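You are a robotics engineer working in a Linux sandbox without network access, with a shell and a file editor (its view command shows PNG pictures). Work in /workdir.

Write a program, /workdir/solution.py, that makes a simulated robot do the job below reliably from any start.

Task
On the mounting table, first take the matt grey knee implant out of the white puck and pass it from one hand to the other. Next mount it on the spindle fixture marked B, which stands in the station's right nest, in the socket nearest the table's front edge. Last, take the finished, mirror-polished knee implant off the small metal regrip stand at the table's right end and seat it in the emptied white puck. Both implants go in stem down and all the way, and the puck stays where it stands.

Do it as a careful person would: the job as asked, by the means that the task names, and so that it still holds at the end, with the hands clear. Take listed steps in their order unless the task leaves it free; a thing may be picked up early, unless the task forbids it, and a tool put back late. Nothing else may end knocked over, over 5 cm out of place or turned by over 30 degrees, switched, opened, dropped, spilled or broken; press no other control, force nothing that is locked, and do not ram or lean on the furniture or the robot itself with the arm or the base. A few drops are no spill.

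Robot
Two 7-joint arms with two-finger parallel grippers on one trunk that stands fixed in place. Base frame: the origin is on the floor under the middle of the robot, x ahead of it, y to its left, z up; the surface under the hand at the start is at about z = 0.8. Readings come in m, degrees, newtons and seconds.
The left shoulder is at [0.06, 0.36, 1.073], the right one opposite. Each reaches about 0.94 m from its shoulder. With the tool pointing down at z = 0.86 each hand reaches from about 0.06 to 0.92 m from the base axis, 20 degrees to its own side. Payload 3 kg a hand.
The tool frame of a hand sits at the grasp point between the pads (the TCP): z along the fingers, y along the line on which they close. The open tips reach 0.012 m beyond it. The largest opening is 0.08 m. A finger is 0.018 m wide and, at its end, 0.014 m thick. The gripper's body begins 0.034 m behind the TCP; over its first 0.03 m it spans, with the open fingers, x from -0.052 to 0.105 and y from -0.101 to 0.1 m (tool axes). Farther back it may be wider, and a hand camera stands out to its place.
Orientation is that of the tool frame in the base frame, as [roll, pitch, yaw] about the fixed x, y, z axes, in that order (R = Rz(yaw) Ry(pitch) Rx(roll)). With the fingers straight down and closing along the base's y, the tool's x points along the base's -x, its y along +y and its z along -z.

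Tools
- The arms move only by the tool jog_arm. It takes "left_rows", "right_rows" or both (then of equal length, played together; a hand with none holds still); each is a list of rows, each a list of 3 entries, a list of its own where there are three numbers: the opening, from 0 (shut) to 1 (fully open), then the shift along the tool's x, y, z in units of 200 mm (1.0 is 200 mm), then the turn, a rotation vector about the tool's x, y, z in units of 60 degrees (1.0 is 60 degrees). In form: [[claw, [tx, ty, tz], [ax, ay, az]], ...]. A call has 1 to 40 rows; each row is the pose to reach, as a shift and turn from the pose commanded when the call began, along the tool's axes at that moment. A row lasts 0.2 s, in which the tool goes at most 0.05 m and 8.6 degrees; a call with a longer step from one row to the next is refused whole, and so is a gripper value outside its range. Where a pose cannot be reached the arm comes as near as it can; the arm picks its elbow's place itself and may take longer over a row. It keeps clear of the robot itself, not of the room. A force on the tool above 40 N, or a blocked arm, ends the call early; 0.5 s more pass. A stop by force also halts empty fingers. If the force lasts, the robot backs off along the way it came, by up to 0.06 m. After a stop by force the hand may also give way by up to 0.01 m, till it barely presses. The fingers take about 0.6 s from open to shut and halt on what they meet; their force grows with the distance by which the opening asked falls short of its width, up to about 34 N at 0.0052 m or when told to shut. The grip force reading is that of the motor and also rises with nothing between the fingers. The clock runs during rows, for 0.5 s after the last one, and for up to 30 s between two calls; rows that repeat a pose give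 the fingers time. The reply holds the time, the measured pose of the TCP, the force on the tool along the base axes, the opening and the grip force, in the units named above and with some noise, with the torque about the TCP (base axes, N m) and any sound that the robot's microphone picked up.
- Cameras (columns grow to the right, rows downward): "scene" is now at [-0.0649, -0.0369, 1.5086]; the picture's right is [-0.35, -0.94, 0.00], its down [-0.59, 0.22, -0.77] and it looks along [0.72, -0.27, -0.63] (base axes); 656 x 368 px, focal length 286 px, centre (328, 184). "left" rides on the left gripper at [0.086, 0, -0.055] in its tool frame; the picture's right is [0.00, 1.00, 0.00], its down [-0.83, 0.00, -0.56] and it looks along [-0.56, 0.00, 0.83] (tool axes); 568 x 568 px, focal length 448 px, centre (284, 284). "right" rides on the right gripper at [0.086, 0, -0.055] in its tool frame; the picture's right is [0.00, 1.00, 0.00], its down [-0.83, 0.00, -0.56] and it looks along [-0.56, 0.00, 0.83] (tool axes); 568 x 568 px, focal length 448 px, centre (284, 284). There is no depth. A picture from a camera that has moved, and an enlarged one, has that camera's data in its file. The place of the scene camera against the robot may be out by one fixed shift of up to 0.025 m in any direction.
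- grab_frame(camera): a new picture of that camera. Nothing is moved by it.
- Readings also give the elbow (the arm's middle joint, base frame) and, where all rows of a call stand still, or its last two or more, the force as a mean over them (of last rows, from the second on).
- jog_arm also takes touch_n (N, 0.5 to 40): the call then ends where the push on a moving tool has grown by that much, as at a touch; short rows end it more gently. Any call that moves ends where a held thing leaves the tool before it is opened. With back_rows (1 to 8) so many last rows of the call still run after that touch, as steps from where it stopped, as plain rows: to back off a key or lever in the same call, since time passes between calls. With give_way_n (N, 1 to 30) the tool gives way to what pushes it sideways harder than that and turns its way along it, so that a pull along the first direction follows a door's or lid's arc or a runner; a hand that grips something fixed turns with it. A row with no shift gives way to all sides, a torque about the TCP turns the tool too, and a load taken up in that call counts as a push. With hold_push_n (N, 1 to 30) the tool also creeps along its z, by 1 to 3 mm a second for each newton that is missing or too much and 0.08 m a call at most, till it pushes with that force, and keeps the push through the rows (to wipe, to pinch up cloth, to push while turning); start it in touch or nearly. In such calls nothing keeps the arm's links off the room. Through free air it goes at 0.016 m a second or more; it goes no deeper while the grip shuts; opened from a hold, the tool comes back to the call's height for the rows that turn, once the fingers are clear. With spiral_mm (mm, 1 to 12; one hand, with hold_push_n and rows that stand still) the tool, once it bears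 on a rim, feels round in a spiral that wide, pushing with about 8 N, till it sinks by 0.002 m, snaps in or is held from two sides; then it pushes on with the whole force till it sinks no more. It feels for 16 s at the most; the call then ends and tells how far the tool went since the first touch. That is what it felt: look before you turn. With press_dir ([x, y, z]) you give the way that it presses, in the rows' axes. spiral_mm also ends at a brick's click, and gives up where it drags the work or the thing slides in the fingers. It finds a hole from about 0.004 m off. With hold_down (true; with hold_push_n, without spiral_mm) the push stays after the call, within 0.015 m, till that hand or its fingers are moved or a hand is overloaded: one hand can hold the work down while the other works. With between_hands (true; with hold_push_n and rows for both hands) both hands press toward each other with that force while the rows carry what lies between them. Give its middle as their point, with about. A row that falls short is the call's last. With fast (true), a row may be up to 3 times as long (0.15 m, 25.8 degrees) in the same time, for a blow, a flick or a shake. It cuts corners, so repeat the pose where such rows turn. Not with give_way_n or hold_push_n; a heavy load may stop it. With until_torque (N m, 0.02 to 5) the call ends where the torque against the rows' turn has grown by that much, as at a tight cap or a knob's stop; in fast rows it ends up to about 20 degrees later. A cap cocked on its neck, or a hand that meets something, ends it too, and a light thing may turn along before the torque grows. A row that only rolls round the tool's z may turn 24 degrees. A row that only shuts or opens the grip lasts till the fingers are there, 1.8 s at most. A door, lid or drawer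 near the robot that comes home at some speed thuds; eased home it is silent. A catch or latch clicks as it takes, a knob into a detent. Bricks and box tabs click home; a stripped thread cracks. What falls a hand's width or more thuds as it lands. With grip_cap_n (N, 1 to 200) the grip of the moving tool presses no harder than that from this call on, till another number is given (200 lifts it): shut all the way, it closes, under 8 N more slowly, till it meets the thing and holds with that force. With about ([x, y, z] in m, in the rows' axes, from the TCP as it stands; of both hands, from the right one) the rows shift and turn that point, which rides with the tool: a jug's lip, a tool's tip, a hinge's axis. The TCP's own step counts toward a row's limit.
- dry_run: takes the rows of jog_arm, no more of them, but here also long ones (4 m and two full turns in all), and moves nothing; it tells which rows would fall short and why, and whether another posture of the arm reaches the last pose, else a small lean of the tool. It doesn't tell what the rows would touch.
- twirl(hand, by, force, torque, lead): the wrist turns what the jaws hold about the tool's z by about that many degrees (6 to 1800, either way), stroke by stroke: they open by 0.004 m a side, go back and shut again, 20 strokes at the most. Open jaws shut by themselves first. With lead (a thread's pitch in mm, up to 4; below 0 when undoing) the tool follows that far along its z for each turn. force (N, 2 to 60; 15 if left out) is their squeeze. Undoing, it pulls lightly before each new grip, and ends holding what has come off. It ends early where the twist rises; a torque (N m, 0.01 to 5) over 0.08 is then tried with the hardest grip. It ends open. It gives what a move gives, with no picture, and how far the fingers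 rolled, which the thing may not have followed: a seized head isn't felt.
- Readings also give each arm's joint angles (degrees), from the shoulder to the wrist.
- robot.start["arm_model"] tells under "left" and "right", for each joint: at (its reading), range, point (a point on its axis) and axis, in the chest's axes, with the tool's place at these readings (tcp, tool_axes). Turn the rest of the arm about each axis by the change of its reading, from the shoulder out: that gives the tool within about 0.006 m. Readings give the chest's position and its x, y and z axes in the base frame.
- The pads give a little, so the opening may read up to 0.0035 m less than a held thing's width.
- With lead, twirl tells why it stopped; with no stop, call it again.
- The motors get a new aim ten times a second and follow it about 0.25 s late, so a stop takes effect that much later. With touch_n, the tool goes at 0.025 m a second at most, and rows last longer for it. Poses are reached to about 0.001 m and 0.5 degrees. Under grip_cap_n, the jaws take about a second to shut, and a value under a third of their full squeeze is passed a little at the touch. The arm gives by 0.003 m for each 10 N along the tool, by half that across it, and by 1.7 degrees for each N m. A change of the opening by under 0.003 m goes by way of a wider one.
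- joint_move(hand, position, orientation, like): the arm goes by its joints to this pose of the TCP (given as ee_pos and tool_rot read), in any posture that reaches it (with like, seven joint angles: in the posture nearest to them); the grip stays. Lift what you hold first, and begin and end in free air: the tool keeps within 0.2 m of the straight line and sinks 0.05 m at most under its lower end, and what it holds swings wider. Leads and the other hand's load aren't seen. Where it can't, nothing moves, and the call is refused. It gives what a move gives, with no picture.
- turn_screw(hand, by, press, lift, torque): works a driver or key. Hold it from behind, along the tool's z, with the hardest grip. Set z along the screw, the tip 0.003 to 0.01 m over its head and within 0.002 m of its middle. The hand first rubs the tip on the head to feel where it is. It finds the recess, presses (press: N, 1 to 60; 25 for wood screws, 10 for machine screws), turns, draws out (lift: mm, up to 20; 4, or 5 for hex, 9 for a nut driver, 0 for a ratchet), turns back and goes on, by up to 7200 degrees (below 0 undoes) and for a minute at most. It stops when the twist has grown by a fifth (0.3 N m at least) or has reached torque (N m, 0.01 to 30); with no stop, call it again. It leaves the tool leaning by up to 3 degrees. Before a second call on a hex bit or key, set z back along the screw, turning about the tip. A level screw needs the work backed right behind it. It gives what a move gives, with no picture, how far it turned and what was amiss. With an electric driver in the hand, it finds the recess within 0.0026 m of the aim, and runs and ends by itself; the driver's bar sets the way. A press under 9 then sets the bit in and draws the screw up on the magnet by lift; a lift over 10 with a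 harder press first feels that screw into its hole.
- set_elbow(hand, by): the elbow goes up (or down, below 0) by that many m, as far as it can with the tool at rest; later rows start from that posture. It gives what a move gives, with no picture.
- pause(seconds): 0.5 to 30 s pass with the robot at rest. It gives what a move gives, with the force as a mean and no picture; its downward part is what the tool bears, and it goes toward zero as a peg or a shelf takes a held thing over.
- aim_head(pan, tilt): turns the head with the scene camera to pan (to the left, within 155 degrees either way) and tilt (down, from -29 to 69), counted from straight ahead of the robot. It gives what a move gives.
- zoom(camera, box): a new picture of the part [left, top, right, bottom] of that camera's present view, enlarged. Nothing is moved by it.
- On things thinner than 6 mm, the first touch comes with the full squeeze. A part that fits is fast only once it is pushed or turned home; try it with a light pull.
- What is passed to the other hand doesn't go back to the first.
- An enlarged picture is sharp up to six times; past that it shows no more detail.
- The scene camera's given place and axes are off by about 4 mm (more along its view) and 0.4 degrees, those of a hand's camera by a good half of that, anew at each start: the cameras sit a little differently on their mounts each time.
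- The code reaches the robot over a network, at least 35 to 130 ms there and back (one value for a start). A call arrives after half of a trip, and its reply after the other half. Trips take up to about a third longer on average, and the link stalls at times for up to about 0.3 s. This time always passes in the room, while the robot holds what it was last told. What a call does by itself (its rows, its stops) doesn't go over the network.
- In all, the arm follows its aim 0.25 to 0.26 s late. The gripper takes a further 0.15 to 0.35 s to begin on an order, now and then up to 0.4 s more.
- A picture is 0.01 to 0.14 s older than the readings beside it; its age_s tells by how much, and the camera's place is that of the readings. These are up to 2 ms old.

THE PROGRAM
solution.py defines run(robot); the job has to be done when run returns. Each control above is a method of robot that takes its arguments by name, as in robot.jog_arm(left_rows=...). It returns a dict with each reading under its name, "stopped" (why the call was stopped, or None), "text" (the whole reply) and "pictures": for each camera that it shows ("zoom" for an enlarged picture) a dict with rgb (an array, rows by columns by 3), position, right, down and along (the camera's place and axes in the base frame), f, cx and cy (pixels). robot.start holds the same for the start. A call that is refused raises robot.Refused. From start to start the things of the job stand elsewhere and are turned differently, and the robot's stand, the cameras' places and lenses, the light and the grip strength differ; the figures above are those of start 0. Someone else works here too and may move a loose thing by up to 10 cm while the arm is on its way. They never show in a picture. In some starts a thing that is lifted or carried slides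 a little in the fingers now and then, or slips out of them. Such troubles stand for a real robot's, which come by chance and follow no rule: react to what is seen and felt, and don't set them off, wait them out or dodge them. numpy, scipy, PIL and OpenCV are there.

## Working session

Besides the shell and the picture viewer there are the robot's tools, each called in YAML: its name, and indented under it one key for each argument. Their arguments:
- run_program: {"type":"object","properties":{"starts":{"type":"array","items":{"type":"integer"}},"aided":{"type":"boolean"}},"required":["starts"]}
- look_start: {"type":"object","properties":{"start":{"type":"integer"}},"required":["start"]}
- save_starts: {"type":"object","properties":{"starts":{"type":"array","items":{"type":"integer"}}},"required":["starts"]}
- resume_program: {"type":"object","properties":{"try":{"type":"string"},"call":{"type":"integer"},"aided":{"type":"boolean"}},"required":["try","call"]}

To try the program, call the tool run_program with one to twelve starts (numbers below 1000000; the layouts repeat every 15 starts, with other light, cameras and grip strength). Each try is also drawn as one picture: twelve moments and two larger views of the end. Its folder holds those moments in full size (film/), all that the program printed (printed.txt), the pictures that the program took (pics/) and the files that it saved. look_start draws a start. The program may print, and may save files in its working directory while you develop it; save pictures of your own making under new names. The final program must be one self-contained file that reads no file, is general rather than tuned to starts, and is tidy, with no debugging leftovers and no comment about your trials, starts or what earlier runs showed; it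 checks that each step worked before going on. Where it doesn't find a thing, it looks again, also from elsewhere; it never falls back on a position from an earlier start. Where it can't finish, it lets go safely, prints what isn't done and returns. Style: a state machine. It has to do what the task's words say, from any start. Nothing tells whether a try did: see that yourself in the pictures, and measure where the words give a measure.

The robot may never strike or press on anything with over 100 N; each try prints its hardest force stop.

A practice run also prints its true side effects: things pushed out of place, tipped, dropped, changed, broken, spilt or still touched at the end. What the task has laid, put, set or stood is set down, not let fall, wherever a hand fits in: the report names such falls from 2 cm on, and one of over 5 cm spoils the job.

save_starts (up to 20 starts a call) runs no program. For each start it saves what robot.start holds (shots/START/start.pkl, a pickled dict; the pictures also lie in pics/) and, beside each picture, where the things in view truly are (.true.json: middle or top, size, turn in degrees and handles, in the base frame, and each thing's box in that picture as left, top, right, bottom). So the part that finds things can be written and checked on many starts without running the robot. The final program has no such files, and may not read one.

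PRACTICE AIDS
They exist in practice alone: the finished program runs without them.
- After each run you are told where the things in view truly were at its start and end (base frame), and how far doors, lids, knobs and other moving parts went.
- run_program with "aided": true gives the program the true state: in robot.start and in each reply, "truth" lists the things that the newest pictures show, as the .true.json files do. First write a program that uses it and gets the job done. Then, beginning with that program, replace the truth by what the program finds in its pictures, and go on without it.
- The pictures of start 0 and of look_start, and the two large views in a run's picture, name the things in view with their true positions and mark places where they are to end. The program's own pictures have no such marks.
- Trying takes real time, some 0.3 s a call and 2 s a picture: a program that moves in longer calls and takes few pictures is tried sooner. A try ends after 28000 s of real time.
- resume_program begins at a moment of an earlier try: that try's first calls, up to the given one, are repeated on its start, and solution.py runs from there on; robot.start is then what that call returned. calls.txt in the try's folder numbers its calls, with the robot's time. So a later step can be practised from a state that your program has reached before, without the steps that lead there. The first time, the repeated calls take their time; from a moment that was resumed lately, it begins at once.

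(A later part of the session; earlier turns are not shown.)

```bash
cd /workdir && cat src/e_job.py && cat build.sh && cat tmp/inject.py
```

```text
# ------------------------------------------------------------------ the job

# Where to search: the middle of a level square, at the height of the thing's origin, and its reach.
STATION_AREA = np.array([0.85, 0.0, 1.03]), 0.3
PUCK_AREA = np.array([0.55, -0.3, 0.82]), 0.3
STAND_AREA = np.array([0.65, -0.65, 0.99]), 0.25
HEAD_AIMS = (-15, 38), (-30, 42), (-2, 34), (-20, 30)
ALL_YAWS = range(0, 360, 15)

# The least share of a model's outline that has to show: for faint things, in general, and close up.
FAINT_FIT, GOOD_FIT, CLOSE_FIT = 0.24, 0.3, 0.38

PARKING = {"left": Pose(np.array([0.35, 0.42, 1.25]), tool_axes(180)),
           "right": Pose(np.array([0.42, -0.45, 1.3]), tool_axes(180))}
TRAVEL_HEIGHT = 1.18

# The hook: heights of the TCP over the stem's tip, the openings round the implant, and the squeeze.
HOOK_ENTRY, HOOK_HANG = 58 * MM, 63 * MM
HOOK_WIDE, HOOK_LOOSE, HOOK_FORCE = 74 * MM, 48 * MM, 6

# The stem grip: height of the TCP over the stem's tip and the hand's tilt.
STEM_HOLD, STEM_TILT = 27 * MM, 85

# The points on which the two ends of an implant's shell bear, in its own frame.
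SHELL_ENDS = np.array([[0, -21.5, 35], [0, 27, 46]]) * MM

# Caps on the squeeze: one that only guides the stem, and one that is no cap.
SLACK_FORCE, FULL_FORCE = 1, 200

# Joint angles of the left arm with its hand level.
LEVEL_POSTURE = 110, 45, -75, 118, -130, 25, -178


def confirm(model, views, guesses, shift, spin, what, screens=(), least=GOOD_FIT):
    """The exact pose of a thing that should be near one of some poses; shift is in mm.

    A fit far from the first guess counts only if it is clearly better than the near one.
    """
    near, *others = (refine(model, views, guess, np.multiply(shift, k * MM), np.multiply(spin, k), screens, rounds=16)
                     for guess, k in [(guesses[0], 0.35)] + [(guess, 1) for guess in guesses])
    far = ranked(others)[0]
    fit = far if far.score > near.score + 0.025 else near
    require(fit.score > least, f"{what} is not seen where it was expected")
    return fit.pose


def best_of(fits, what, least=GOOD_FIT):
    require(fits and fits[0].score > least, f"{what} was not found")
    return fits[0].pose


class Job:
    """A state machine: each state is a method that returns the next one."""

    ATTEMPTS = 4

    def __init__(self, robot):
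        self.rig = Rig(robot)
        self.left, self.right = Hand(self.rig, "left"), Hand(self.rig, "right")
        self.fixture = self.socket = self.puck = self.stand = self.implant = None
        self.attempt = 0
        self.undone = ["passing the matt implant to the other hand", "mounting the matt implant on fixture B",
                       "seating the polished implant in the puck"]

    def run(self):
        # After trouble a state is tried again, unless another one is named here.
        after = {Trouble: {self.hook_matt: self.find_matt, self.hook_polished: self.find_polished,
                           self.insert_matt: self.bring_matt, self.set_upright: self.bring_matt,
                           self.insert_polished: self.bring_polished},
                 Slipped: {self.bring_matt: self.set_upright, self.insert_matt: self.set_upright},
                 Lost: {self.lift_matt: self.find_matt, self.hand_over: self.find_matt,
                        self.bring_matt: self.give_up, self.insert_matt: self.check_matt,
                        self.lift_polished: self.find_polished, self.bring_polished: self.find_polished,
                        self.insert_polished: self.check_polished}}
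        failures = Counter()
        state = self.prepare
        while state:
            self.attempt = failures[state]
            try:
                state = state()
            except Trouble as trouble:
                print(f"{state.__name__}: {trouble}")
                failures[state] += 1
                if failures[state] < self.ATTEMPTS:
                    state = after[type(trouble)].get(state, state)
                else:
                    state = None if state in (self.give_up, self.finish) else self.give_up
        print("Not done: " + "; ".join(self.undone) if self.undone else "The job is done.")

    # Finding things

    def stow(self, hand):
        hand.fly(PARKING[hand.side].shifted(np.array([-0.02, 0, 0.02]) * self.attempt), TRAVEL_HEIGHT)

    def overview(self):
        """A view of the whole table, with the right hand out of the way."""
        self.stow(self.right)
        return [self.rig.look_round(*HEAD_AIMS[self.attempt])]

    def close_views(self, target, azimuths, tilt, distance, size=None):
        """Views of a target by the right hand, from somewhat different sides at each attempt."""
        views = []
        for azimuth in azimuths:
            pose = self.right.viewpoint(target, azimuth - 9 * self.attempt, tilt, distance)
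            self.right.fly(pose, 0 if views else min(self.right.pose.p[2], TRAVEL_HEIGHT))
            views.append(self.right.look(target, size) if size else self.right.look())
        return views

    def puck_views(self, puck):
        return self.close_views(puck.p + 0.03 * UP, (275, 345), 5, 0.28)

    def prepare(self):
        for hand in (self.left, self.right):
            self.stow(hand)
            hand.calibrate()
        return self.find_fixture

    def find_fixture(self):
        views = self.overview()
        fits = search(STATION, views, *STATION_AREA, 0.012, rise=0.005, spin=3)
        # A fit that is one nest off must not gain from having its empty half outside the picture.
        fits = ranked(Fit(fit.pose, fit.score * views[0].share_of(STATION, fit.pose)) for fit in fits)
        rough = best_of(fits, "the station")
        rivals = [fit.score for fit in fits if np.linalg.norm(fit.pose.p - rough.p) > 0.1]
        require(fits[0].score > 1.15 * max(rivals, default=0), "the station's two nests can't be told apart")
        views = self.close_views(rough.place(SOCKETS[0]), (205, 252), 30, 0.32, 0.24)
        fits = search(FIXTURE, views, rough.p, 0.05, 0.003, range(-60, 60, 8), rise=0.004, spin=4)
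        self.fixture = best_of(fits, "fixture B")
        self.socket = upright(min(self.fixture.place(SOCKETS), key=lambda p: p[0]))
        return self.ready_left

    def find_matt(self):
        fits = search(FULL_PUCK, self.overview(), *PUCK_AREA, 0.008, ALL_YAWS[::3], rise=0.005, spin=15)
        rough = best_of(fits, "the puck with the matt implant")
        views = self.puck_views(rough)
        self.puck = best_of(search(PUCK, views, rough.p, 0.13, 0.004, rise=0.004), "the puck")
        fits = search(IMPLANT, views, self.puck.p, 0.006, 0.003, ALL_YAWS, rise=0.002, spin=8,
                      screens=[(PUCK, self.puck)])
        self.implant = best_of(fits, "the matt implant")
        return self.hook_matt

    def find_polished(self):
        fits = search(STAND, self.overview(), *STAND_AREA, 0.008, rise=0.005, spin=3)
        rough = best_of(fits, "the regrip stand")
        views = self.close_views(rough.p + 0.02 * UP, (215, 160, 105), 15, 0.26)
        fits = search(STAND, views, rough.p, 0.05, 0.004, rise=0.004, spin=3)
        self.stand = best_of(fits, "the regrip stand", FAINT_FIT)
        fits = search(IMPLANT, views, self.stand.place([-0.02, 0, 0]), 0.06, 0.003, ALL_YAWS,
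                      rise=0.003, spin=8, screens=[(STAND, self.stand)], keep=10)
        self.implant = best_of(fits, "the polished implant")
        return self.hook_polished

    # Picking up with the right hand

    def hook(self, holder, what):
        """Close the pads under the implant's top plate, so that it hangs on them."""
        hand = self.right

        def across(height):
            return Pose(self.implant.place(HOOK_ENTRY * UP) + height * UP, tool_axes(self.implant.yaw + side))

        def measure(doubt):
            self.implant = confirm(IMPLANT, [hand.look()], [self.implant], (doubt, doubt, 0.5), (1, 1, doubt),
                                   what, [holder], CLOSE_FIT)

        # The camera is on the notch's side if the wrist allows.
        side = 90
        if abs(hand.winding(across(0)) - 180) > 152:
            side = -90
        hand.opening = HOOK_WIDE
        hand.fly(across(0.06), self.implant.p[2] + 0.19)
        measure(3)
        try:
            hand.follow([across(0.04)])
            require(hand.follow([across(0)], 0.005, touch=5), f"the fingers touched something on the way to {what}")
            measure(2)
            hand.centre(across(0))
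            hand.grip(HOOK_LOOSE)
            hand.shift(0.01 * UP, 0.003)
            hand.grip(0.0, HOOK_FORCE)
            require(36 * MM < hand.gap < 52 * MM, f"the fingers did not close round {what}")
        except Trouble:
            hand.grip(HOOK_WIDE)
            hand.shift(0.07 * UP)
            raise
        hand.load = hand.pose.inverse() @ upright(hand.pose.p - HOOK_HANG * UP, self.implant.yaw)

    def hanging(self, view, what, screens=()):
        """Measure how the implant hangs in the right hand."""
        hand = self.right
        implant = confirm(IMPLANT, [view], hand.held_poses(what), (1, 2, 2), (5, 1.5, 2), what, screens)
        hand.load = hand.pose.inverse() @ implant
        return implant

    def lift(self, holder, what):
        """Draw the stem out of its holder, and see that the implant has come along."""
        hand = self.right
        hand.shift((self.implant.p[2] + 0.118 + 0.01 * self.attempt - hand.pose.p[2]) * UP, 0.01)
        self.hanging(hand.look(), what, [holder])

    def hook_matt(self):
        self.hook((PUCK, self.puck), "the matt implant")
        return self.lift_matt

    def lift_matt(self):
        self.lift((PUCK, self.puck), "the matt implant")
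        return self.hand_over

    def hook_polished(self):
        self.hook((STAND, self.stand), "the polished implant")
        return self.lift_polished

    def lift_polished(self):
        self.lift((STAND, self.stand), "the polished implant")
        return self.bring_polished

    # Letting a stem into a socket

    def feed(self, hand, measure, over):
        """Get the stem's tip in; over(height) is the hand's pose for the tip over the socket's floor.

        The arm's scatter is about as large as the stem's play, and a push on the rim would lever the
        implant over. So the tip comes down very lightly, and at a touch it is lifted and aimed anew.
        """
        for n in range(14):
            aside = 0.12 * MM * n * heading(137 * n)
            hand.follow([over(SOCKET_DEPTH + 6 * MM)], 0.01)
            measure()
            way = [over(SOCKET_DEPTH + height * MM).shifted(aside) for height in (3.5, -4.5)]
            if hand.follow(way, 0.5 * MM, touch=1.5):
                return
        hand.shift(0.015 * UP, 0.01)
        raise Trouble("the stem does not find the socket")

    def seated(self, holder):
        """Poses that the implant may have taken in a holder after it was let go."""
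        return [upright(holder.p, self.implant.yaw + by) for by in (0, -15, 15)]

    # Passing the matt implant on and mounting it

    @property
    def front(self):
        """The azimuth from which the left hand comes to the socket."""
        return float(np.clip(172 + 120 * self.socket.p[1], 160, 185))

    def stem_pose(self, tip, back=0.0):
        return Pose(tip + STEM_HOLD * UP + (2 * MM + back) * heading(self.front), tool_axes(self.front, STEM_TILT))

    @property
    def meeting(self):
        """Where the stem's tip is at the handover."""
        return self.socket.p + 0.17 * heading(self.front)

    @property
    def offer(self):
        return Pose(self.meeting + HOOK_HANG * UP, tool_axes(self.front + 180))

    @property
    def waiting(self):
        return self.stem_pose(self.meeting + 0.06 * heading(self.front - 90), back=0.09)

    def ready_left(self):
        """The left arm swings into its posture while nothing is near it."""
        self.stow(self.right)
        self.left.repose(self.waiting, LEVEL_POSTURE)
        return self.find_matt

    def hand_over(self):
        right = self.right
        if gap_between(right.pose, self.offer)[0] > 0.01:
            right.fly(self.offer.shifted([0, -0.18, 0]), self.offer.p[2])
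            right.follow([self.offer])
        self.take_stem(self.hanging(right.look(), "the matt implant"))
        right.release()
        del self.undone[0]
        return self.clear_right

    def take_stem(self, implant):
        hand = self.left
        tip = implant.place(STEM_HOLD * UP) - STEM_HOLD * UP
        try:
            hand.opening = 0.04
            hand.follow([self.stem_pose(tip, back=0.09), self.stem_pose(tip, back=0.045)])
            require(hand.follow([self.stem_pose(tip)], 0.005, touch=4), "the left fingers touched something")
            hand.centre(self.stem_pose(tip))
            hand.grip(0.0)
            require(8 * MM < hand.gap < 15 * MM, "the left fingers did not close on the stem")
        except Trouble:
            hand.grip(0.04)
            hand.follow([self.stem_pose(tip, back=0.09)])
            raise
        hand.load = hand.pose.inverse() @ implant

    def clear_right(self):
        self.right.follow([self.offer.shifted(0.055 * UP)], 0.02)
        self.right.follow([self.offer.shifted([-0.02, -0.2, 0.08])])
        return self.watch_socket

    def watch_socket(self):
        """The right hand turns, then leans out to see the socket from the side."""
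        hand, azimuth = self.right, self.front + 84 - 6 * self.attempt
        hand.fly(Pose(self.offer.p + [-0.02, -0.2, 0.08], tool_axes(azimuth)))
        hand.follow([hand.viewpoint(self.socket.p + 0.04 * UP, azimuth, 37, 0.3)])
        return self.bring_matt

    def see_matt(self, guesses, shift, spin):
        """Measure the matt implant and the socket in the same views of both hands' cameras."""
        views = [self.left.look(), self.right.look(guesses[0].p + 0.025 * UP, 0.16)]
        fingers = [(FINGERS, self.left.pose)] if self.left.holding else []
        implant = confirm(IMPLANT, views, guesses, shift, spin, "the matt implant",
                          [(FIXTURE, self.fixture)] + fingers)
        self.socket = confirm(SOCKET, views, [self.socket], (1, 1, 0.7), (0, 0, 0), "the socket",
                              [(IMPLANT, implant)] + fingers, FAINT_FIT)
        return implant

    @property
    def tipping(self):
        """How far the held implant's head has tipped away from the left hand."""
        stem = self.left.load.R[:, 2]
        return float(np.degrees(np.arctan2(stem[2], -stem[0])))

    def rolled(self, tipping):
        """The left hand's load at another tipping: it rolls over the shell's end that lies on the fingers."""
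        near_end = min(self.left.load.place(SHELL_ENDS), key=lambda p: p[2])
        return self.left.swung(tipping - self.tipping, near_end)

    def entered(self, implant):
        miss = implant.p - self.socket.p
        return np.hypot(*miss[:2]) < 3 * MM and miss[2] < SOCKET_DEPTH - 7 * MM

    def see_held_matt(self):
        hand = self.left
        guesses = hand.held_poses("the matt implant") + [hand.pose @ self.rolled(a) for a in range(5, 70, 15)]
        implant = self.implant = self.see_matt(guesses, (2, 4, 4), (6, 1.5, 5))
        hand.load = hand.pose.inverse() @ implant
        if self.tipping > 6 and not self.entered(implant):
            raise Slipped("the matt implant has tipped over in the fingers")
        return implant

    def over_socket(self, height):
        return self.left.carrying(self.socket.p + height * UP, self.front, (75, 92))

    def hover(self, goal):
        """Go over a pose, at a height where the implant clears the socket however it lies in the fingers."""
        height = self.socket.p[2] + SOCKET_DEPTH + STEM_HOLD + 16 * MM
        self.left.follow([Pose(np.r_[pose.p[:2], height], pose.R) for pose in (self.left.pose, goal)], 0.03)

    def bring_matt(self):
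        self.hover(self.stem_pose(self.socket.p, back=0.01))
        self.see_held_matt()
        return self.insert_matt

    def set_upright(self):
        """With the shell's far end on the socket's rim and a slack grip, the hand sinks till the stem is down."""
        hand, axes = self.left, tool_axes(self.front, 90)
        rim = self.socket.p + SOCKET_DEPTH * UP + 2 * MM * heading(self.front)
        far_end = max(SHELL_ENDS, key=lambda end: hand.load.place(end)[2])
        loads = [self.rolled(tipping) for tipping in np.linspace(self.tipping, -7, 12)]
        arc = [Pose(rim - axes @ load.place(far_end), axes) for load in loads]
        self.hover(arc[0])
        hand.follow(arc[:1], 0.002, touch=3)
        hand.grip(0.0, SLACK_FORCE)
        try:
            hand.follow(arc, 0.002, touch=8)
        finally:
            hand.grip(0.0, FULL_FORCE)
        hand.load = loads[-1]
        hand.shift(0.012 * heading(self.front, 20), 0.002)
        return self.bring_matt

    def insert_matt(self):
        """The stem goes in until the fingers are just over the rim, and slides down the rest."""
        hand = self.left
        self.feed(hand, self.see_held_matt, self.over_socket)
        free_length = (hand.pose.p - hand.pose.place(hand.load.p))[2] - 12 * MM
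        hand.follow([self.over_socket(max(SOCKET_DEPTH - free_length, 2 * MM))], 0.003, touch=6)
        require(self.entered(self.see_held_matt()), "the stem did not enter the socket")
        hand.release()
        return self.check_matt

    def see_mounted_matt(self):
        self.left.follow([self.stem_pose(self.socket.p + 0.01 * UP, back=0.07 + 0.01 * self.attempt)], 0.015)
        return self.see_matt(self.seated(self.socket), (2, 2, 4), (3, 3, 6))

    def straighten(self):
        """The socket's play lets the implant lean to its heavy side; the shut fingers tip it back."""
        hand, level = self.left, self.socket.p + (Shell.AXIS - STEM_HOLD) * UP
        before, against = (self.stem_pose(level, back) for back in (46 * MM, 34 * MM))
        hand.grip(0.0)
        hand.follow([before], 0.01)
        hand.follow([against], 0.5 * MM, touch=1.5)
        hand.follow([before], 0.5 * MM)
        hand.release()

    def check_matt(self):
        implant = self.see_mounted_matt()
        if implant.lean > 2.5:
            self.straighten()
            implant = self.see_mounted_matt()
        require(np.linalg.norm(implant.p - self.socket.p) < 3 * MM, "the matt implant is not all the way in")
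        del self.undone[0]
        return self.clear_left

    def clear_left(self):
        self.left.follow([self.stem_pose(self.meeting), self.waiting])
        return self.find_polished

    # Seating the polished implant

    def over_puck(self, height):
        return self.right.carrying(self.puck.p + height * UP, 120, (-20, 20))

    def see_held_polished(self):
        view = self.right.look()
        implant = self.implant = self.hanging(view, "the polished implant", [(PUCK, self.puck)])
        self.puck = confirm(PUCK, [view], [self.puck], (3, 3, 2), (0, 0, 0), "the puck", [(IMPLANT, implant)])
        return implant

    def bring_polished(self):
        hand = self.right
        aside = ((0, 0), (0.08, 0), (0, -0.06), (0, 0.06))[self.attempt]
        lookout = self.over_puck(0.17).shifted([*aside, 0])
        hand.fly(lookout, TRAVEL_HEIGHT if hand.pose.p[2] > lookout.p[2] + 0.02 else lookout.p[2])
        view = hand.look()
        screens = [(IMPLANT, self.hanging(view, "the polished implant"))]
        self.puck = best_of(search(PUCK, [view], self.puck.p, 0.13, 0.004, screens=screens), "the puck")
        hand.follow([self.over_puck(0.1), self.over_puck(SOCKET_DEPTH + 15 * MM)], 0.03)
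        return self.insert_polished

    def insert_polished(self):
        hand = self.right
        self.feed(hand, self.see_held_polished, self.over_puck)
        for _ in range(4):
            hand.follow([self.over_puck(-2 * MM)], 1.5 * MM, touch=2.5)
            miss = self.see_held_polished().p - self.puck.p
            require(np.hypot(*miss[:2]) < 4 * MM and miss[2] < SOCKET_DEPTH - 3 * MM, "the stem did not enter the puck")
            if miss[2] < 3 * MM:
                break
        hand.release()
        return self.check_polished

    def check_polished(self):
        self.right.follow([Pose(self.puck.p + 0.14 * UP, self.right.pose.R)], 0.015)
        views = self.puck_views(self.puck)
        fits = search(PUCK, views, self.puck.p, 0.13, 0.004, rise=0.004, screens=[(IMPLANT, self.implant)])
        self.puck = best_of(fits, "the puck")
        implant = confirm(IMPLANT, views, self.seated(self.puck), (2, 2, 4), (3, 3, 6),
                          "the polished implant", [(PUCK, self.puck)])
        require(np.linalg.norm(implant.p - self.puck.p) < 3 * MM, "the polished implant is not all the way in")
        del self.undone[0]
        return self.finish

    # Ending

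    def finish(self):
        self.stow(self.right)

    def give_up(self):
        """Lay what a hand still holds on the table, and get clear."""
        left, right = self.left, self.right
        if left.holding or not right.holding:
            right.release()
            self.stow(right)
        if left.pose.lean < 120:
            left.shift(0.03 * UP if left.holding else 0.05 * heading(self.front))
            left.follow([self.waiting])
        if left.holding:
            self.lay_down_left()
        if right.holding:
            self.lay_down_right()

    @property
    def bare_table(self):
        """A place at the station's front right corner, where an implant has room to roll."""
        return np.r_[self.socket.p[:2] + [-0.27, -0.13], self.puck.p[2] - 0.02]

    def lay_down_left(self):
        """The implant comes down on its stem's tip, leaning away from the table's edge."""
        hand, above = self.left, Pose(self.bare_table + 0.08 * UP, tool_axes(self.front, 50))
        hand.follow([above])
        hand.shift(-0.06 * UP, 0.003, touch=10)
        hand.release()
        hand.follow([above, self.waiting])

    def lay_down_right(self):
        """The hanging implant is tipped over its stem's tip, onto its back."""
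        hand, spot, axes = self.right, self.bare_table, tool_axes(270)
        hand.fly(Pose(spot + 0.1 * UP, axes), 1.1)
        back = (hand.pose @ hand.load).yaw - 90
        arc = [Pose(spot + HOOK_HANG * heading(back, elevation), axes) for elevation in range(90, 25, -10)]
        hand.follow(arc, 0.004, touch=10)
        hand.release()
        self.stow(hand)


def run(robot):
    Job(robot).run()
#!/bin/bash
cd /workdir; cat src/[a-e]_*.py > solution.py
[ "$1" = dev ] && cat src/z_dev.py >> solution.py
[ -n "$2" ] && cat $2 >> solution.py
python3 -c "import solution" && wc -l solution.py

# emulated slips: the left fingers slacken at chosen moments
import zlib
def run(robot):
    job=Job(robot);left=job.left
    mode=MODES[zlib.crc32(str(robot.start['left_ee_pos']).encode())%len(MODES)];count=Counter()
    _log('!! mode',mode)
    def slip(kind):
        z=[[0,0,0],[0,0,0]];rows=lambda o,n:[[o/0.08,*z]]*n
        if kind=='long': job.rig.call('jog_arm',left_rows=rows(0.0135,8)+rows(0,3))
        if kind=='short': job.rig.call('jog_arm',left_rows=rows(0.0125,2)+rows(0,3))
        if kind=='cap':
            job.rig.call('jog_arm',left_rows=rows(0,5),grip_cap_n=1);job.rig.call('jog_arm',left_rows=rows(0,3),grip_cap_n=200)
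        r=job.rig.call('grab_frame',camera='left');t=[t for t in r.get('truth',[]) if 'matt' in t['name']]
        _log('!! slip',kind,[(x['yaw'],x['tilt'],(left.pose.local(x['centre'])*1000).round(1)) for x in t],left.gap)
    def after(name):
        f=getattr(job,name)
        def g():
            r=f();count[name]+=1
            for n,k,kind in mode:
                if n==name and k==count[name]: slip(kind)
            return r
        g.__name__=name;setattr(job,name,g)
    for n in ('clear_right','see_held_matt'): after(n)
    job.find_polished=lambda:None
    job.run()
MODES=[[('clear_right',1,'long')],[('see_held_matt',2,'long')],[('clear_right',1,'short'),('see_held_matt',2,'short')],[('see_held_matt',1,'long'),('see_held_matt',3,'cap')]]
```

```bash
cd /workdir && cat src/a_head.py src/b_models.py src/d_robot.py src/z_dev.py
```

```text
"""Mount the matt knee implant on fixture B and seat the polished one in the white puck.

The right hand hooks its pads under an implant's top plate, so that the implant hangs on
them. The left hand takes the matt implant over by its stem and mounts it from the front.
Things are found by laying the outlines of simple 3-D models over the pictures' edges.
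Lengths are in metres and angles in degrees, in the base frame unless stated otherwise.
"""
from collections import Counter, namedtuple
from itertools import combinations, product

import cv2
import numpy as np
from scipy.spatial.transform import Rotation

MM = 0.001
UP = np.array([0.0, 0.0, 1.0])


# ------------------------------------------------------------------ geometry

def unit(v):
    v = np.asarray(v, float)
    return v / (np.linalg.norm(v, axis=-1, keepdims=True) + 1e-12)


def turn(vector):
    """Rotation matrix of a rotation vector given in degrees."""
    return Rotation.from_rotvec(vector, degrees=True).as_matrix()


def turn_of(matrix):
    """Rotation vector, in degrees, of a rotation matrix."""
    return Rotation.from_matrix(matrix).as_rotvec(degrees=True)


def heading(azimuth, elevation=0.0):
    a, e = np.radians([azimuth, elevation])
    return np.array([np.cos(a) * np.cos(e), np.sin(a) * np.cos(e), np.sin(e)])


def azimuth_of(v):
    return float(np.degrees(np.arctan2(v[1], v[0])))


def wrap(angle):
    return (angle + 180.0) % 360.0 - 180.0


class Pose(namedtuple("Pose", "p R")):
    """A frame: its origin p and its axes, the columns of R."""

    def __matmul__(self, other):
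        return Pose(self.p + self.R @ other.p, self.R @ other.R)

    def inverse(self):
        return Pose(-self.R.T @ self.p, self.R.T)

    def place(self, points):
        return np.asarray(points) @ self.R.T + self.p

    def local(self, points):
        return (np.asarray(points) - self.p) @ self.R

    def shifted(self, by):
        return Pose(self.p + by, self.R)

    @property
    def yaw(self):
        return azimuth_of(self.R[:, 0])

    @property
    def lean(self):
        return float(np.degrees(np.arccos(np.clip(self.R[2, 2], -1, 1))))


def upright(p, yaw=0.0):
    return Pose(np.array(p, float), turn(UP * yaw))


def gap_between(a, b):
    """Distance and angle between two poses."""
    return np.linalg.norm(a.p - b.p), np.linalg.norm(turn_of(a.R.T @ b.R))


def tool_axes(azimuth, tilt=0.0):
    """Axes of a hand that comes from an azimuth, tilted from the vertical, camera outermost."""
    z, x = -heading(azimuth, 90 - tilt), heading(azimuth, -tilt)
    return np.column_stack([x, np.cross(z, x), z])


# ------------------------------------------------------------------ models
# A part gives its edges as seen from an eye (points and directions), and tells which
# points lie inside it, so that hidden edges can be left out.

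class Turned:
    """An upright turned part: (radius, height) pairs in mm, from the bottom up."""

    def __init__(self, profile, rings=(), at=(0, 0), step=2.0):
        self.r, self.z = np.array(profile, float).T * MM
        self.at = np.array([*at, 0]) * MM
        self.sides = np.arange(self.z[0] + step * MM / 2, self.z[-1], step * MM)
        points, along = [np.zeros((0, 3))], [np.zeros((0, 3))]
        for r, z in rings:
            a = np.linspace(0, 2 * np.pi, max(16, int(2 * np.pi * r / step)), endpoint=False)
            points.append(np.column_stack([r * np.cos(a), r * np.sin(a), z + 0 * a]) * MM)
            along.append(np.column_stack([-np.sin(a), np.cos(a), 0 * a]))
        self.rings = np.vstack(points), np.vstack(along)

    def edges(self, eye):
        eye = eye - self.at
        z = self.sides
        r = np.interp(z, self.z, self.r)
        slope = (np.interp(z + 1e-5, self.z, self.r) - r) / 1e-5
        cosine = (r + slope * (eye[2] - z)) / np.hypot(eye[0], eye[1])
        seen = np.abs(cosine) < 0.95
        points, along = [self.rings[0]], [self.rings[1]]
        for side in (-1, 1):
            a = np.arctan2(eye[1], eye[0]) + side * np.arccos(cosine[seen])
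            out = np.column_stack([np.cos(a), np.sin(a), 0 * a])
            points.append(out * r[seen, None] + UP * z[seen, None])
            along.append(out * slope[seen, None] + UP)
        return np.vstack(points) + self.at, np.vstack(along)

    def holds(self, p):
        p = p - self.at
        limit = np.interp(p[..., 2], self.z, self.r, left=0, right=0)
        return np.hypot(p[..., 0], p[..., 1]) < limit - 0.2 * MM


class Wire:
    """Edges that are always in view: a line through corners given in mm."""

    def __init__(self, corners, step=1.0):
        corners = np.array(corners, float)
        points, along = [], []
        for a, b in zip(corners, corners[1:]):
            count = max(1, round(np.linalg.norm(b - a) / step))
            points += [a + (b - a) * (i + 0.5) / count for i in range(count)]
            along += [b - a] * count
        self.line = np.array(points) * MM, np.array(along)

    def edges(self, eye):
        return self.line

    def holds(self, p):
        return np.zeros(p.shape[:-1], bool)


class Box:
    """A box between two corners given in mm."""

    def __init__(self, low, high, step=5.0):
        self.low, self.high = np.array([low, high]) * MM
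        corners = list(product(*zip(low, high)))
        lines = [Wire(pair, step).line for pair in combinations(corners, 2) if np.sum(np.equal(*pair)) == 2]
        self.lines = tuple(map(np.vstack, zip(*lines)))

    def edges(self, eye):
        return self.lines

    def holds(self, p):
        return np.all((p > self.low + 0.2 * MM) & (p < self.high - 0.2 * MM), -1)


class Shell:
    """The implant's C-shaped shell: two mirrored bands swept round a level axis.

    The origin is the stem's tip, z runs up the stem and y points to the notch. Each row
    gives, at an angle from the top, the band's inner and outer radius and the x of its
    inner and outer side. The crown is how far the outside falls short, against x. In mm.
    """

    AXIS = 48.7 * MM
    ROWS = np.array([
        [-121.6, 23.9, 26.6, -6.0, 15.4],
        [-117.2, 23.4, 28.4, -6.0, 19.6],
        [-110.5, 23.1, 28.4, -6.0, 24.8],
        [-100.0, 21.6, 28.7, -6.0, 28.3],
        [-85.0, 21.4, 28.7, -6.0, 30.2],
        [-68.0, 22.6, 28.7, -6.0, 30.2],
        [-57.0, 20.8, 28.8, -6.0, 30.2],
        [-45.0, 20.5, 28.8, -6.0, 30.2],
        [-34.0, 20.8, 28.8, -6.0, 30.2],
        [-24.0, 21.6, 28.9, -6.0, 30.2],
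        [-12.0, 20.1, 29.0, -6.0, 30.2],
        [0.0, 19.8, 29.1, -6.0, 30.2],
        [13.0, 20.3, 28.9, -5.3, 30.2],
        [17.0, 20.9, 28.7, 3.9, 30.2],
        [24.0, 21.7, 28.5, 7.2, 30.1],
        [34.0, 20.6, 28.5, 8.4, 30.1],
        [45.0, 20.2, 28.4, 8.4, 30.1],
        [57.0, 20.6, 28.4, 8.4, 30.0],
        [68.0, 22.3, 28.4, 8.4, 29.9],
        [84.0, 21.2, 28.4, 8.6, 29.9],
        [94.6, 21.5, 28.0, 9.5, 28.7],
        [104.4, 22.4, 26.4, 13.2, 24.7],
    ])
    CROWN = np.array([[0, 3, 7, 11, 16, 22, 30], [1.6, 1.5, 0.95, 0.5, 0, -0.2, 0.5]]) * MM
    SQUARENESS = 11.5, 3.2

    def __init__(self):
        knots = self.ROWS[:, 0]
        angle = np.interp(np.arange(3 * len(knots) - 2) / 3, np.arange(len(knots)), knots)[:, None]
        inner, outer, left, right = self.band(angle)
        over, under = np.cos(np.linspace(0, np.pi, 37)), np.linspace(-1, 1, 13)[1:-1]
        x = (left + right + (right - left) * np.r_[over, under]) / 2
        rise = np.r_[(1 - np.abs(over) ** self.SQUARENESS[0]) ** (1 / self.SQUARENESS[1]), 0 * under]
        r, a = inner + (outer - np.interp(np.abs(x), *self.CROWN) - inner) * rise, np.radians(angle)
        grid = np.stack([x, r * np.sin(a), self.AXIS + r * np.cos(a)], -1)
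        normal = np.cross(np.gradient(grid, axis=0), np.roll(grid, -1, 1) - np.roll(grid, 1, 1))
        self.grids = [(grid * m, unit(normal) * m) for m in ([1, 1, 1], [-1, 1, 1])]

    def band(self, angle):
        return [np.interp(angle, self.ROWS[:, 0], column) * MM for column in self.ROWS.T[1:]]

    def edges(self, eye):
        points, along = [], []
        for grid, normal in self.grids:
            facing = np.sum(normal * unit(eye - grid), -1)
            for axis in (0, 1):
                next_grid, next_normal, next_facing = (np.roll(v, -1, axis) for v in (grid, normal, facing))
                rim = facing * next_facing < 0
                rim[-1] &= axis == 1
                share = (facing[rim] / (facing[rim] - next_facing[rim]))[:, None]
                p = grid[rim] + share * (next_grid[rim] - grid[rim])
                points.append(p)
                along.append(np.cross(normal[rim] + share * (next_normal[rim] - normal[rim]), eye - p))
            for end in (grid[0], grid[-1]):
                points.append(end)
                along.append(np.roll(end, -1, 0) - np.roll(end, 1, 0))
        points, along = np.vstack(points), np.vstack(along)
        spread = np.unique(np.floor(points / (2 * MM)) @ [1, 1e2, 1e4], return_index=True)[1]
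        return points[spread], along[spread]

    def holds(self, p):
        x, y, z = np.abs(p[..., 0]), p[..., 1], p[..., 2] - self.AXIS
        angle = np.degrees(np.arctan2(y, z))
        inner, outer, left, right = self.band(angle)
        across = np.abs(2 * x - left - right) / (right - left)
        rise = (np.hypot(y, z) - inner) / (outer - np.interp(x, *self.CROWN) - inner)
        within = (angle > self.ROWS[0, 0]) & (angle < self.ROWS[-1, 0]) & (rise > 0.04)
        return within & (across ** self.SQUARENESS[0] + np.abs(rise) ** self.SQUARENESS[1] < 0.93)


class Model:
    """Parts that make up a thing; depth is how far one of them can lie behind another."""

    def __init__(self, parts, depth, middle):
        self.parts = parts
        self.steps = np.geomspace(1 * MM, depth, 30)[:, None]
        self.middle = UP * middle

    def holds(self, p):
        return np.any([part.holds(p) for part in self.parts], axis=0)

    def edges(self, pose, eye, screens=()):
        """Edges seen from the eye, in the model's frame. Screens: (model, pose) that may hide them."""
        eye = pose.local(eye)
        points, along = map(np.vstack, zip(*(part.edges(eye) for part in self.parts)))
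        sight = unit(eye - points)[:, None]
        hidden = self.holds(points[:, None] + sight * self.steps).any(1)
        for model, place in screens:
            line = points[:, None] + sight * np.arange(1, 60)[:, None] * 2.5 * MM
            hidden |= model.holds(place.local(pose.place(line))).any(1)
        return points[~hidden], unit(along[~hidden])


def pads(gap):
    """The outline of the two pads as the hand's own camera sees it, in the tool frame."""
    outline = np.array([
        (8.75, 8.1, -5.3), (8.75, 9.2, -5.2), (8.75, 9.2, 8.85), (8.0, 9.3, 10.4), (7.2, 0, 11.05),
        (5.4, 0, 12.15), (2.2, 0, 12.4), (1.7, 0, 10.4), (-2.6, 0, 12.5), (-7.0, 0, 11.55),
        (-8.75, 0, 6.05), (-5.5, 0, 1.7), (-8.75, 0, 1.35), (-8.75, 0, -4.95), (-8.75, 8.2, -5.2),
        (8.75, 8.1, -5.3)]) + [0, gap / MM / 2, 0]
    return Model([Wire(outline), Wire(outline * [1, -1, 1])], 0.01, 0)


# The origin of an implant is its stem's tip, that of a holder the floor of its socket.
SOCKET_DEPTH = 26 * MM
TIP = (4.5, 0), (6, 1.5)
IMPLANT = Model([Shell(), Turned([*TIP, (6, 58), (9, 69)]), Turned(TIP, rings=TIP, step=0.8)], 0.07, 0.055)
PUCK = Model([Turned([(46, -20), (46, -1.5), (44.5, 0), (16, 0.1), (16, 25), (15, 26)],
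                     rings=[(46, -18.5), (46, -1.5), (15.3, 25.8), (7.8, 26)])], 0.09, 0.01)
FULL_PUCK = Model(PUCK.parts + IMPLANT.parts, 0.09, 0.03)
STAND = Model([Box((-74, -41, -19), (31, 36, 0)), Box((-72, -36, -175), (15, 31, -19), 8),
               Box((-120, -82, -190), (80, 77, -175), 8), Turned([(12, 0), (12, 26)])], 0.25, -0.05)

# A fixture's origin is on its spindle, level with the floors of its three sockets.
SOCKETS = np.array([55 * MM * heading(a) for a in (180, 60, -60)])
TUBE = [(12, -30), (12, -2), (12.5, -1.9), (12.5, 24.8), (11.5, 25.8)], [(12.5, -2), (12, 25.6), (7.4, 25.8)]
SOCKET = Model([Turned(*TUBE)], 0.04, 0.01)
FIXTURE = Model([Turned(*TUBE, at=at[:2] / MM) for at in SOCKETS] + [Turned([(14, -10), (14, 90)], step=4)],
                0.12, 0.01)

# The station has two nests with a spindle each; its origin is that of the right one's fixture.
STATION = Model([Turned([(81, -115), (81, -31), (14, -30.9), (14, 150), (41, 150.1), (41, 255)],
                        rings=[(81, -31), (41, 150)], at=(0, y), step=8) for y in (0, 320)], 0.2, 0.05)

# The fingers round a stem, in the tool frame; they only serve to hide what is behind them.
FINGERS = Model([Box((-9, 5.8, -6), (9, 20, 12)), Box((-9, -20, -6), (9, -5.8, 12)),
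                 Box((-10, 14, -34), (10, 28, -6)), Box((-10, -28, -34), (10, -14, -6))], 0.05, 0)


# ------------------------------------------------------------------ robot

class Trouble(Exception):
    """A step did not work."""


class Lost(Trouble):
    """A hand no longer holds its load."""


class Slipped(Trouble):
    """A load has tipped over in the fingers."""


def require(condition, complaint):
    if not condition:
        raise Trouble(complaint)


class Rig:
    """The robot and its newest readings."""

    def __init__(self, robot):
        self.robot = robot
        self.readings = dict(robot.start)

    def call(self, control, **arguments):
        try:
            reply = getattr(self.robot, control)(**arguments)
        except self.robot.Refused as refusal:
            raise Trouble(f"{control} was refused: {refusal}") from None
        self.readings.update(reply)
        return reply

    def picture(self, camera):
        return self.call("grab_frame", camera=camera)["pictures"][camera]

    def look_round(self, pan, tilt):
        self.call("aim_head", pan=pan, tilt=tilt)
        return View(self.picture("scene"))


class Hand:
    """One arm with its gripper and camera."""

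    FULL_OPENING = 0.08
    SHOULDER = {"left": (0.06, 0.36, 1.073), "right": (0.06, -0.36, 1.073)}

    def __init__(self, rig, side):
        self.rig, self.side = rig, side
        self.opening = self.FULL_OPENING
        self.plain = View(rig.readings["pictures"][side])
        self.mount = self.pose.inverse() @ self.plain.camera
        self.offset = np.zeros(3)
        self.load = None

    def read(self, name):
        return self.rig.readings[f"{self.side}_{name}"]

    @property
    def pose(self):
        axes = Rotation.from_euler("xyz", self.read("tool_rot"), degrees=True).as_matrix()
        return Pose(np.array(self.read("ee_pos")), axes)

    @property
    def gap(self):
        return self.read("finger_gap")

    # Seeing

    def calibrate(self):
        """Find where the camera really sits, from its picture of the open pads."""
        view = View(self.rig.picture(self.side))
        fit = refine(pads(self.gap), [view], self.pose, [4 * MM] * 3, (0, 0, 0), rounds=16)
        require(fit.score > 0.4, f"the {self.side} camera does not show its pads clearly")
        self.offset = view.camera.R.T @ (self.pose.p - fit.pose.p)

    def look(self, target=None, size=None):
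        """A new view; with a target, an enlarged one that spans that size there."""
        if target is None:
            return View(self.rig.picture(self.side), self.offset)
        point = (self.pose @ self.mount).local(target)
        half = min(self.plain.f * size / point[2], self.plain.size.min()) / 2
        middle = np.clip(self.plain.centre + self.plain.f * point[:2] / point[2], half, self.plain.size - half)
        reply = self.rig.call("zoom", camera=self.side, box=np.r_[middle - half, middle + half].tolist())
        return View(reply["pictures"]["zoom"], self.offset)

    def viewpoint(self, target, azimuth, tilt, distance):
        """The pose in which the camera looks straight at a target."""
        axes = tool_axes(azimuth, tilt)
        return Pose(target - axes @ (self.mount.p + distance * self.mount.R[:, 2]), axes)

    # Moving

    def jog(self, poses, **options):
        here = self.pose.inverse()
        steps = [here @ pose for pose in poses]
        rows = [[self.opening / self.FULL_OPENING, (s.p / 0.2).tolist(), (turn_of(s.R) / 60).tolist()] for s in steps]
        return self.rig.call("jog_arm", **{f"{self.side}_rows": rows}, **options)["stopped"]

    def follow(self, way, step=0.04, touch=None):
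        """Go through some poses in straight lines. With a touch force: tell whether it got through."""
        poses, last = [], self.pose
        for goal in way:
            spin = turn_of(last.R.T @ goal.R)
            count = int(1 + max(np.linalg.norm(goal.p - last.p) / step, np.linalg.norm(spin) / 7))
            shares = np.arange(1, count + 1) / count
            poses += [Pose(last.p + t * (goal.p - last.p), last.R @ turn(t * spin)) for t in shares]
            last = goal
        for i in range(0, len(poses), 38):
            part = poses[i:i + 38]
            stopped = self.jog(part + part[-1:] * 2, **({"touch_n": touch} if touch else {}))
            if stopped and touch:
                return False
            require(not stopped, f"the {self.side} hand was stopped: {stopped}")
            distance, angle = gap_between(self.pose, part[-1])
            require(distance < 10 * MM and angle < 4, f"the {self.side} hand fell short of its aim")
        return True

    def centre(self, goal):
        """Take out what error a move has left."""
        for _ in range(3):
            miss = self.pose.p - goal.p
            if np.hypot(*miss[:2]) < 0.8 * MM and abs(miss[2]) < 1.5 * MM:
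                break
            self.follow([goal], 0.01)

    def shift(self, by, step=0.02, touch=None):
        return self.follow([self.pose.shifted(by)], step, touch)

    def bearing(self, pose):
        return azimuth_of(pose.p - self.SHOULDER[self.side])

    def winding(self, pose):
        """How far the wrist is wound in a pose: 0 to 360, with its stops some 16 from either end."""
        return (azimuth_of(pose.R[:, 1]) + 45 - self.bearing(pose)) % 360

    def fly(self, goal, height=0.0):
        """Go to a pose, not below a height on the way, turning the way that the wrist can go."""
        start = self.pose
        a, b = (pose.shifted(UP * max(0.0, height - pose.p[2])) for pose in (start, goal))
        sweep = self.winding(b) + self.bearing(b) - self.winding(a) - self.bearing(a)
        rest = turn_of(a.R.T @ turn(-sweep * UP) @ b.R)
        shares = np.linspace(0, 1, 2 + int(abs(sweep) / 90))
        over = [Pose(a.p + t * (b.p - a.p), turn(t * sweep * UP) @ a.R @ turn(t * rest)) for t in shares]
        self.follow(over + [goal])

    def repose(self, goal, joints):
        """Go to a pose by the joints, in the posture nearest to the given one."""
        angles = Rotation.from_matrix(goal.R).as_euler("xyz", degrees=True)
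        reply = self.rig.call("joint_move", hand=self.side, position=goal.p.tolist(),
                              orientation=angles.tolist(), like=list(joints))
        require(not reply["stopped"], f"the {self.side} arm was stopped: {reply['stopped']}")
        self.follow([goal])

    # Holding; the load is the held implant's pose in the tool frame.

    def grip(self, opening, force=None):
        self.opening = opening
        self.jog([self.pose], **({"grip_cap_n": force} if force else {}))

    def release(self):
        self.grip(self.FULL_OPENING)
        self.load = None

    @property
    def holding(self):
        return self.load is not None and self.gap > 5 * MM

    def swung(self, angle, pivot=(0, 0, 0)):
        """The load after a swing between the pads, about a point in the tool frame."""
        axes = turn([0, angle, 0])
        return Pose(pivot - axes @ pivot, axes) @ self.load

    def held_poses(self, what):
        """Where the load should be, and where it would be had it swung."""
        if not self.holding:
            self.release()
            raise Lost(f"{what} has left the fingers")
        return [self.pose @ self.swung(angle) for angle in (0, -14, 14, -28, 28)]

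    def carrying(self, tip, azimuth, tilts):
        """The pose that holds the load upright, with its tip at a place, within a range of tilts."""
        stem = self.load.R[:, 2]
        axes = tool_axes(azimuth, np.clip(np.degrees(np.arctan2(-stem[0], -stem[2])), *tilts))
        return Pose(tip - axes @ self.load.p, axes)


# ---- development instrumentation
import builtins, pickle, sys, time
_LOG = open('log.txt', 'w'); _REC = []; _S = {'n': 0, 'truth': {}, 'job': None}
np.set_printoptions(precision=1, suppress=True, linewidth=200)
def _log(*a): builtins.print(*a, file=_LOG, flush=True)
def print(*a): builtins.print(*a); _log('!!', *a)
_NAMES = {id(v): k for k, v in globals().items() if isinstance(v, Model)}
def _true(name):
    t = _S['truth'].get(name)
    if t is None: return None
    if 'centre' in t and 'implant' in name: return np.array(t['centre']) - [0, 0, .039], t['yaw'], t['tilt']
    if name == 'spindle fixture': return np.array(t['centre']) - [0, 0, .16], t['yaw'] + 90, 0
    return np.array(t['top']), 0, 0
_call = Rig.call
def call(self, control, **k):
    _S['n'] += 1
    r = _call(self, control, **k)
    for t in r.get('truth', []): _S['truth'][t['name']] = t
    for c, p in r.get('pictures', {}).items(): p['id'] = '%03d_%s' % (_S['n'], c)
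    if control in ('jog_arm', 'joint_move'):
        h = k.get('hand') or ('left' if 'left_rows' in k else 'right')
        _log('   %d t%.0f %s %s' % (_S['n'], r['clock'], control[:3], h), len(k.get(h + '_rows', [])), r[h + '_ee_pos'], 'g%.1f' % (r[h + '_finger_gap'] * 1000), 'F', r[h + '_wrist_force'],
             'q', np.round(r[h + '_joint angles']).astype(int).tolist(), (r['stopped'] or '')[:90], r.get('heard', ''))
    if control == 'pause': _log('   %d pause' % _S['n'], r['left_mean force'], r['right_mean force'])
    return r
Rig.call = call
_vinit = View.__init__
def vinit(self, picture, offset=(0, 0, 0)):
    _vinit(self, picture, offset); self.id = picture.get('id'); self.offset = np.array(offset)
View.__init__ = vinit
def _note(kind, model, views, prior, fit, screens, extra, args):
    name = _NAMES.get(id(model), 'pads'); err = ''
    keys = {'IMPLANT': ['matt knee implant', 'polished knee implant'], 'FULL_PUCK': ['matt knee implant'], 'PUCK': ['white puck socket'],
            'FIXTURE': ['spindle fixture'], 'STATION': ['spindle fixture'], 'SOCKET': ['fixture B socket 1']}.get(name, [])
    ts = [t for t in map(_true, keys) if t is not None]; t = None
    if ts and fit:
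        t = min(ts, key=lambda t: np.linalg.norm(t[0] - fit.pose.p))
        mine = fit.pose.place([0, 0, .039]) - [0, 0, .039]
        err = 'ERR %s yaw %.1f tilt %.1f/%s' % ((mine - t[0]) * 1000, wrap(fit.pose.yaw - t[1]), fit.pose.lean, t[2])
    _log(kind, name, [v.id for v in views], 'none' if not fit else 'score %.2f p %s yaw %.1f lean %.1f' % (fit.score, fit.pose.p * 1000, fit.pose.yaw, fit.pose.lean), err, extra)
    _REC.append(dict(kind=kind, model=name, views=[(v.id, v.offset) for v in views], prior=tuple(prior), pose=fit and tuple(fit.pose), score=fit and fit.score, args=args,
                     screens=[(_NAMES[id(m)], tuple(p)) for m, p in screens], true=t, state=_S.get('state')))
    pickle.dump(_REC, open('fits.pkl', 'wb'))
_refine, _search = refine, search
_last = []
def refine(model, views, pose, shift, spin, screens=(), *a, **k):
    fit = _refine(model, views, pose, shift, spin, screens, *a, **k); _last.append(fit)
    if sys._getframe(1).f_code.co_name == 'calibrate': _note('fit', model, views, pose, fit, screens, 'moved %s' % (pose.local(fit.pose.p) * 1000), (shift, spin))
    return fit
_confirm = confirm
def confirm(model, views, guesses, shift, spin, what, screens=(), *a, **k):
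    got = None; pose = guesses[0]; _last.clear()
    try:
        got = _confirm(model, views, guesses, shift, spin, what, screens, *a, **k); return got
    finally:
        fit = next((f for f in _last if f.pose is got), max(_last, key=lambda f: f.score))
        _note('fit', model, views, pose, fit, screens, 'moved %s n/f %s' % (pose.local(fit.pose.p) * 1000, ' '.join('%.2f' % f.score for f in _last)), (np.array(shift) * MM, spin))
def search(model, views, middle, *a, **k):
    t = time.process_time(); fits = _search(model, views, middle, *a, **k)
    riv = [f.score for f in fits[1:] if gap_between(f.pose, fits[0].pose)[0] > .03 or gap_between(f.pose, fits[0].pose)[1] > 30]
    _note('search', model, views, upright(middle), fits[0] if fits else None, k.get('screens', ()), 'rival %.2f %.1fs' % (max(riv, default=0), time.process_time() - t), (a, {x: y for x, y in k.items() if x != 'screens'}))
    return fits
def _wrap(name):
    f = getattr(Job, name)
    def g(self):
        _log('==', name); _S['state'] = name
        return f(self)
    g.__name__ = name; setattr(Job, name, g)
for _n in [n for n, f in vars(Job).items() if callable(f) and f.__code__.co_argcount == 1 and n not in ('run', 'overview', 'see_held_matt', 'see_held_polished', 'see_mounted_matt')]: _wrap(_n)
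```

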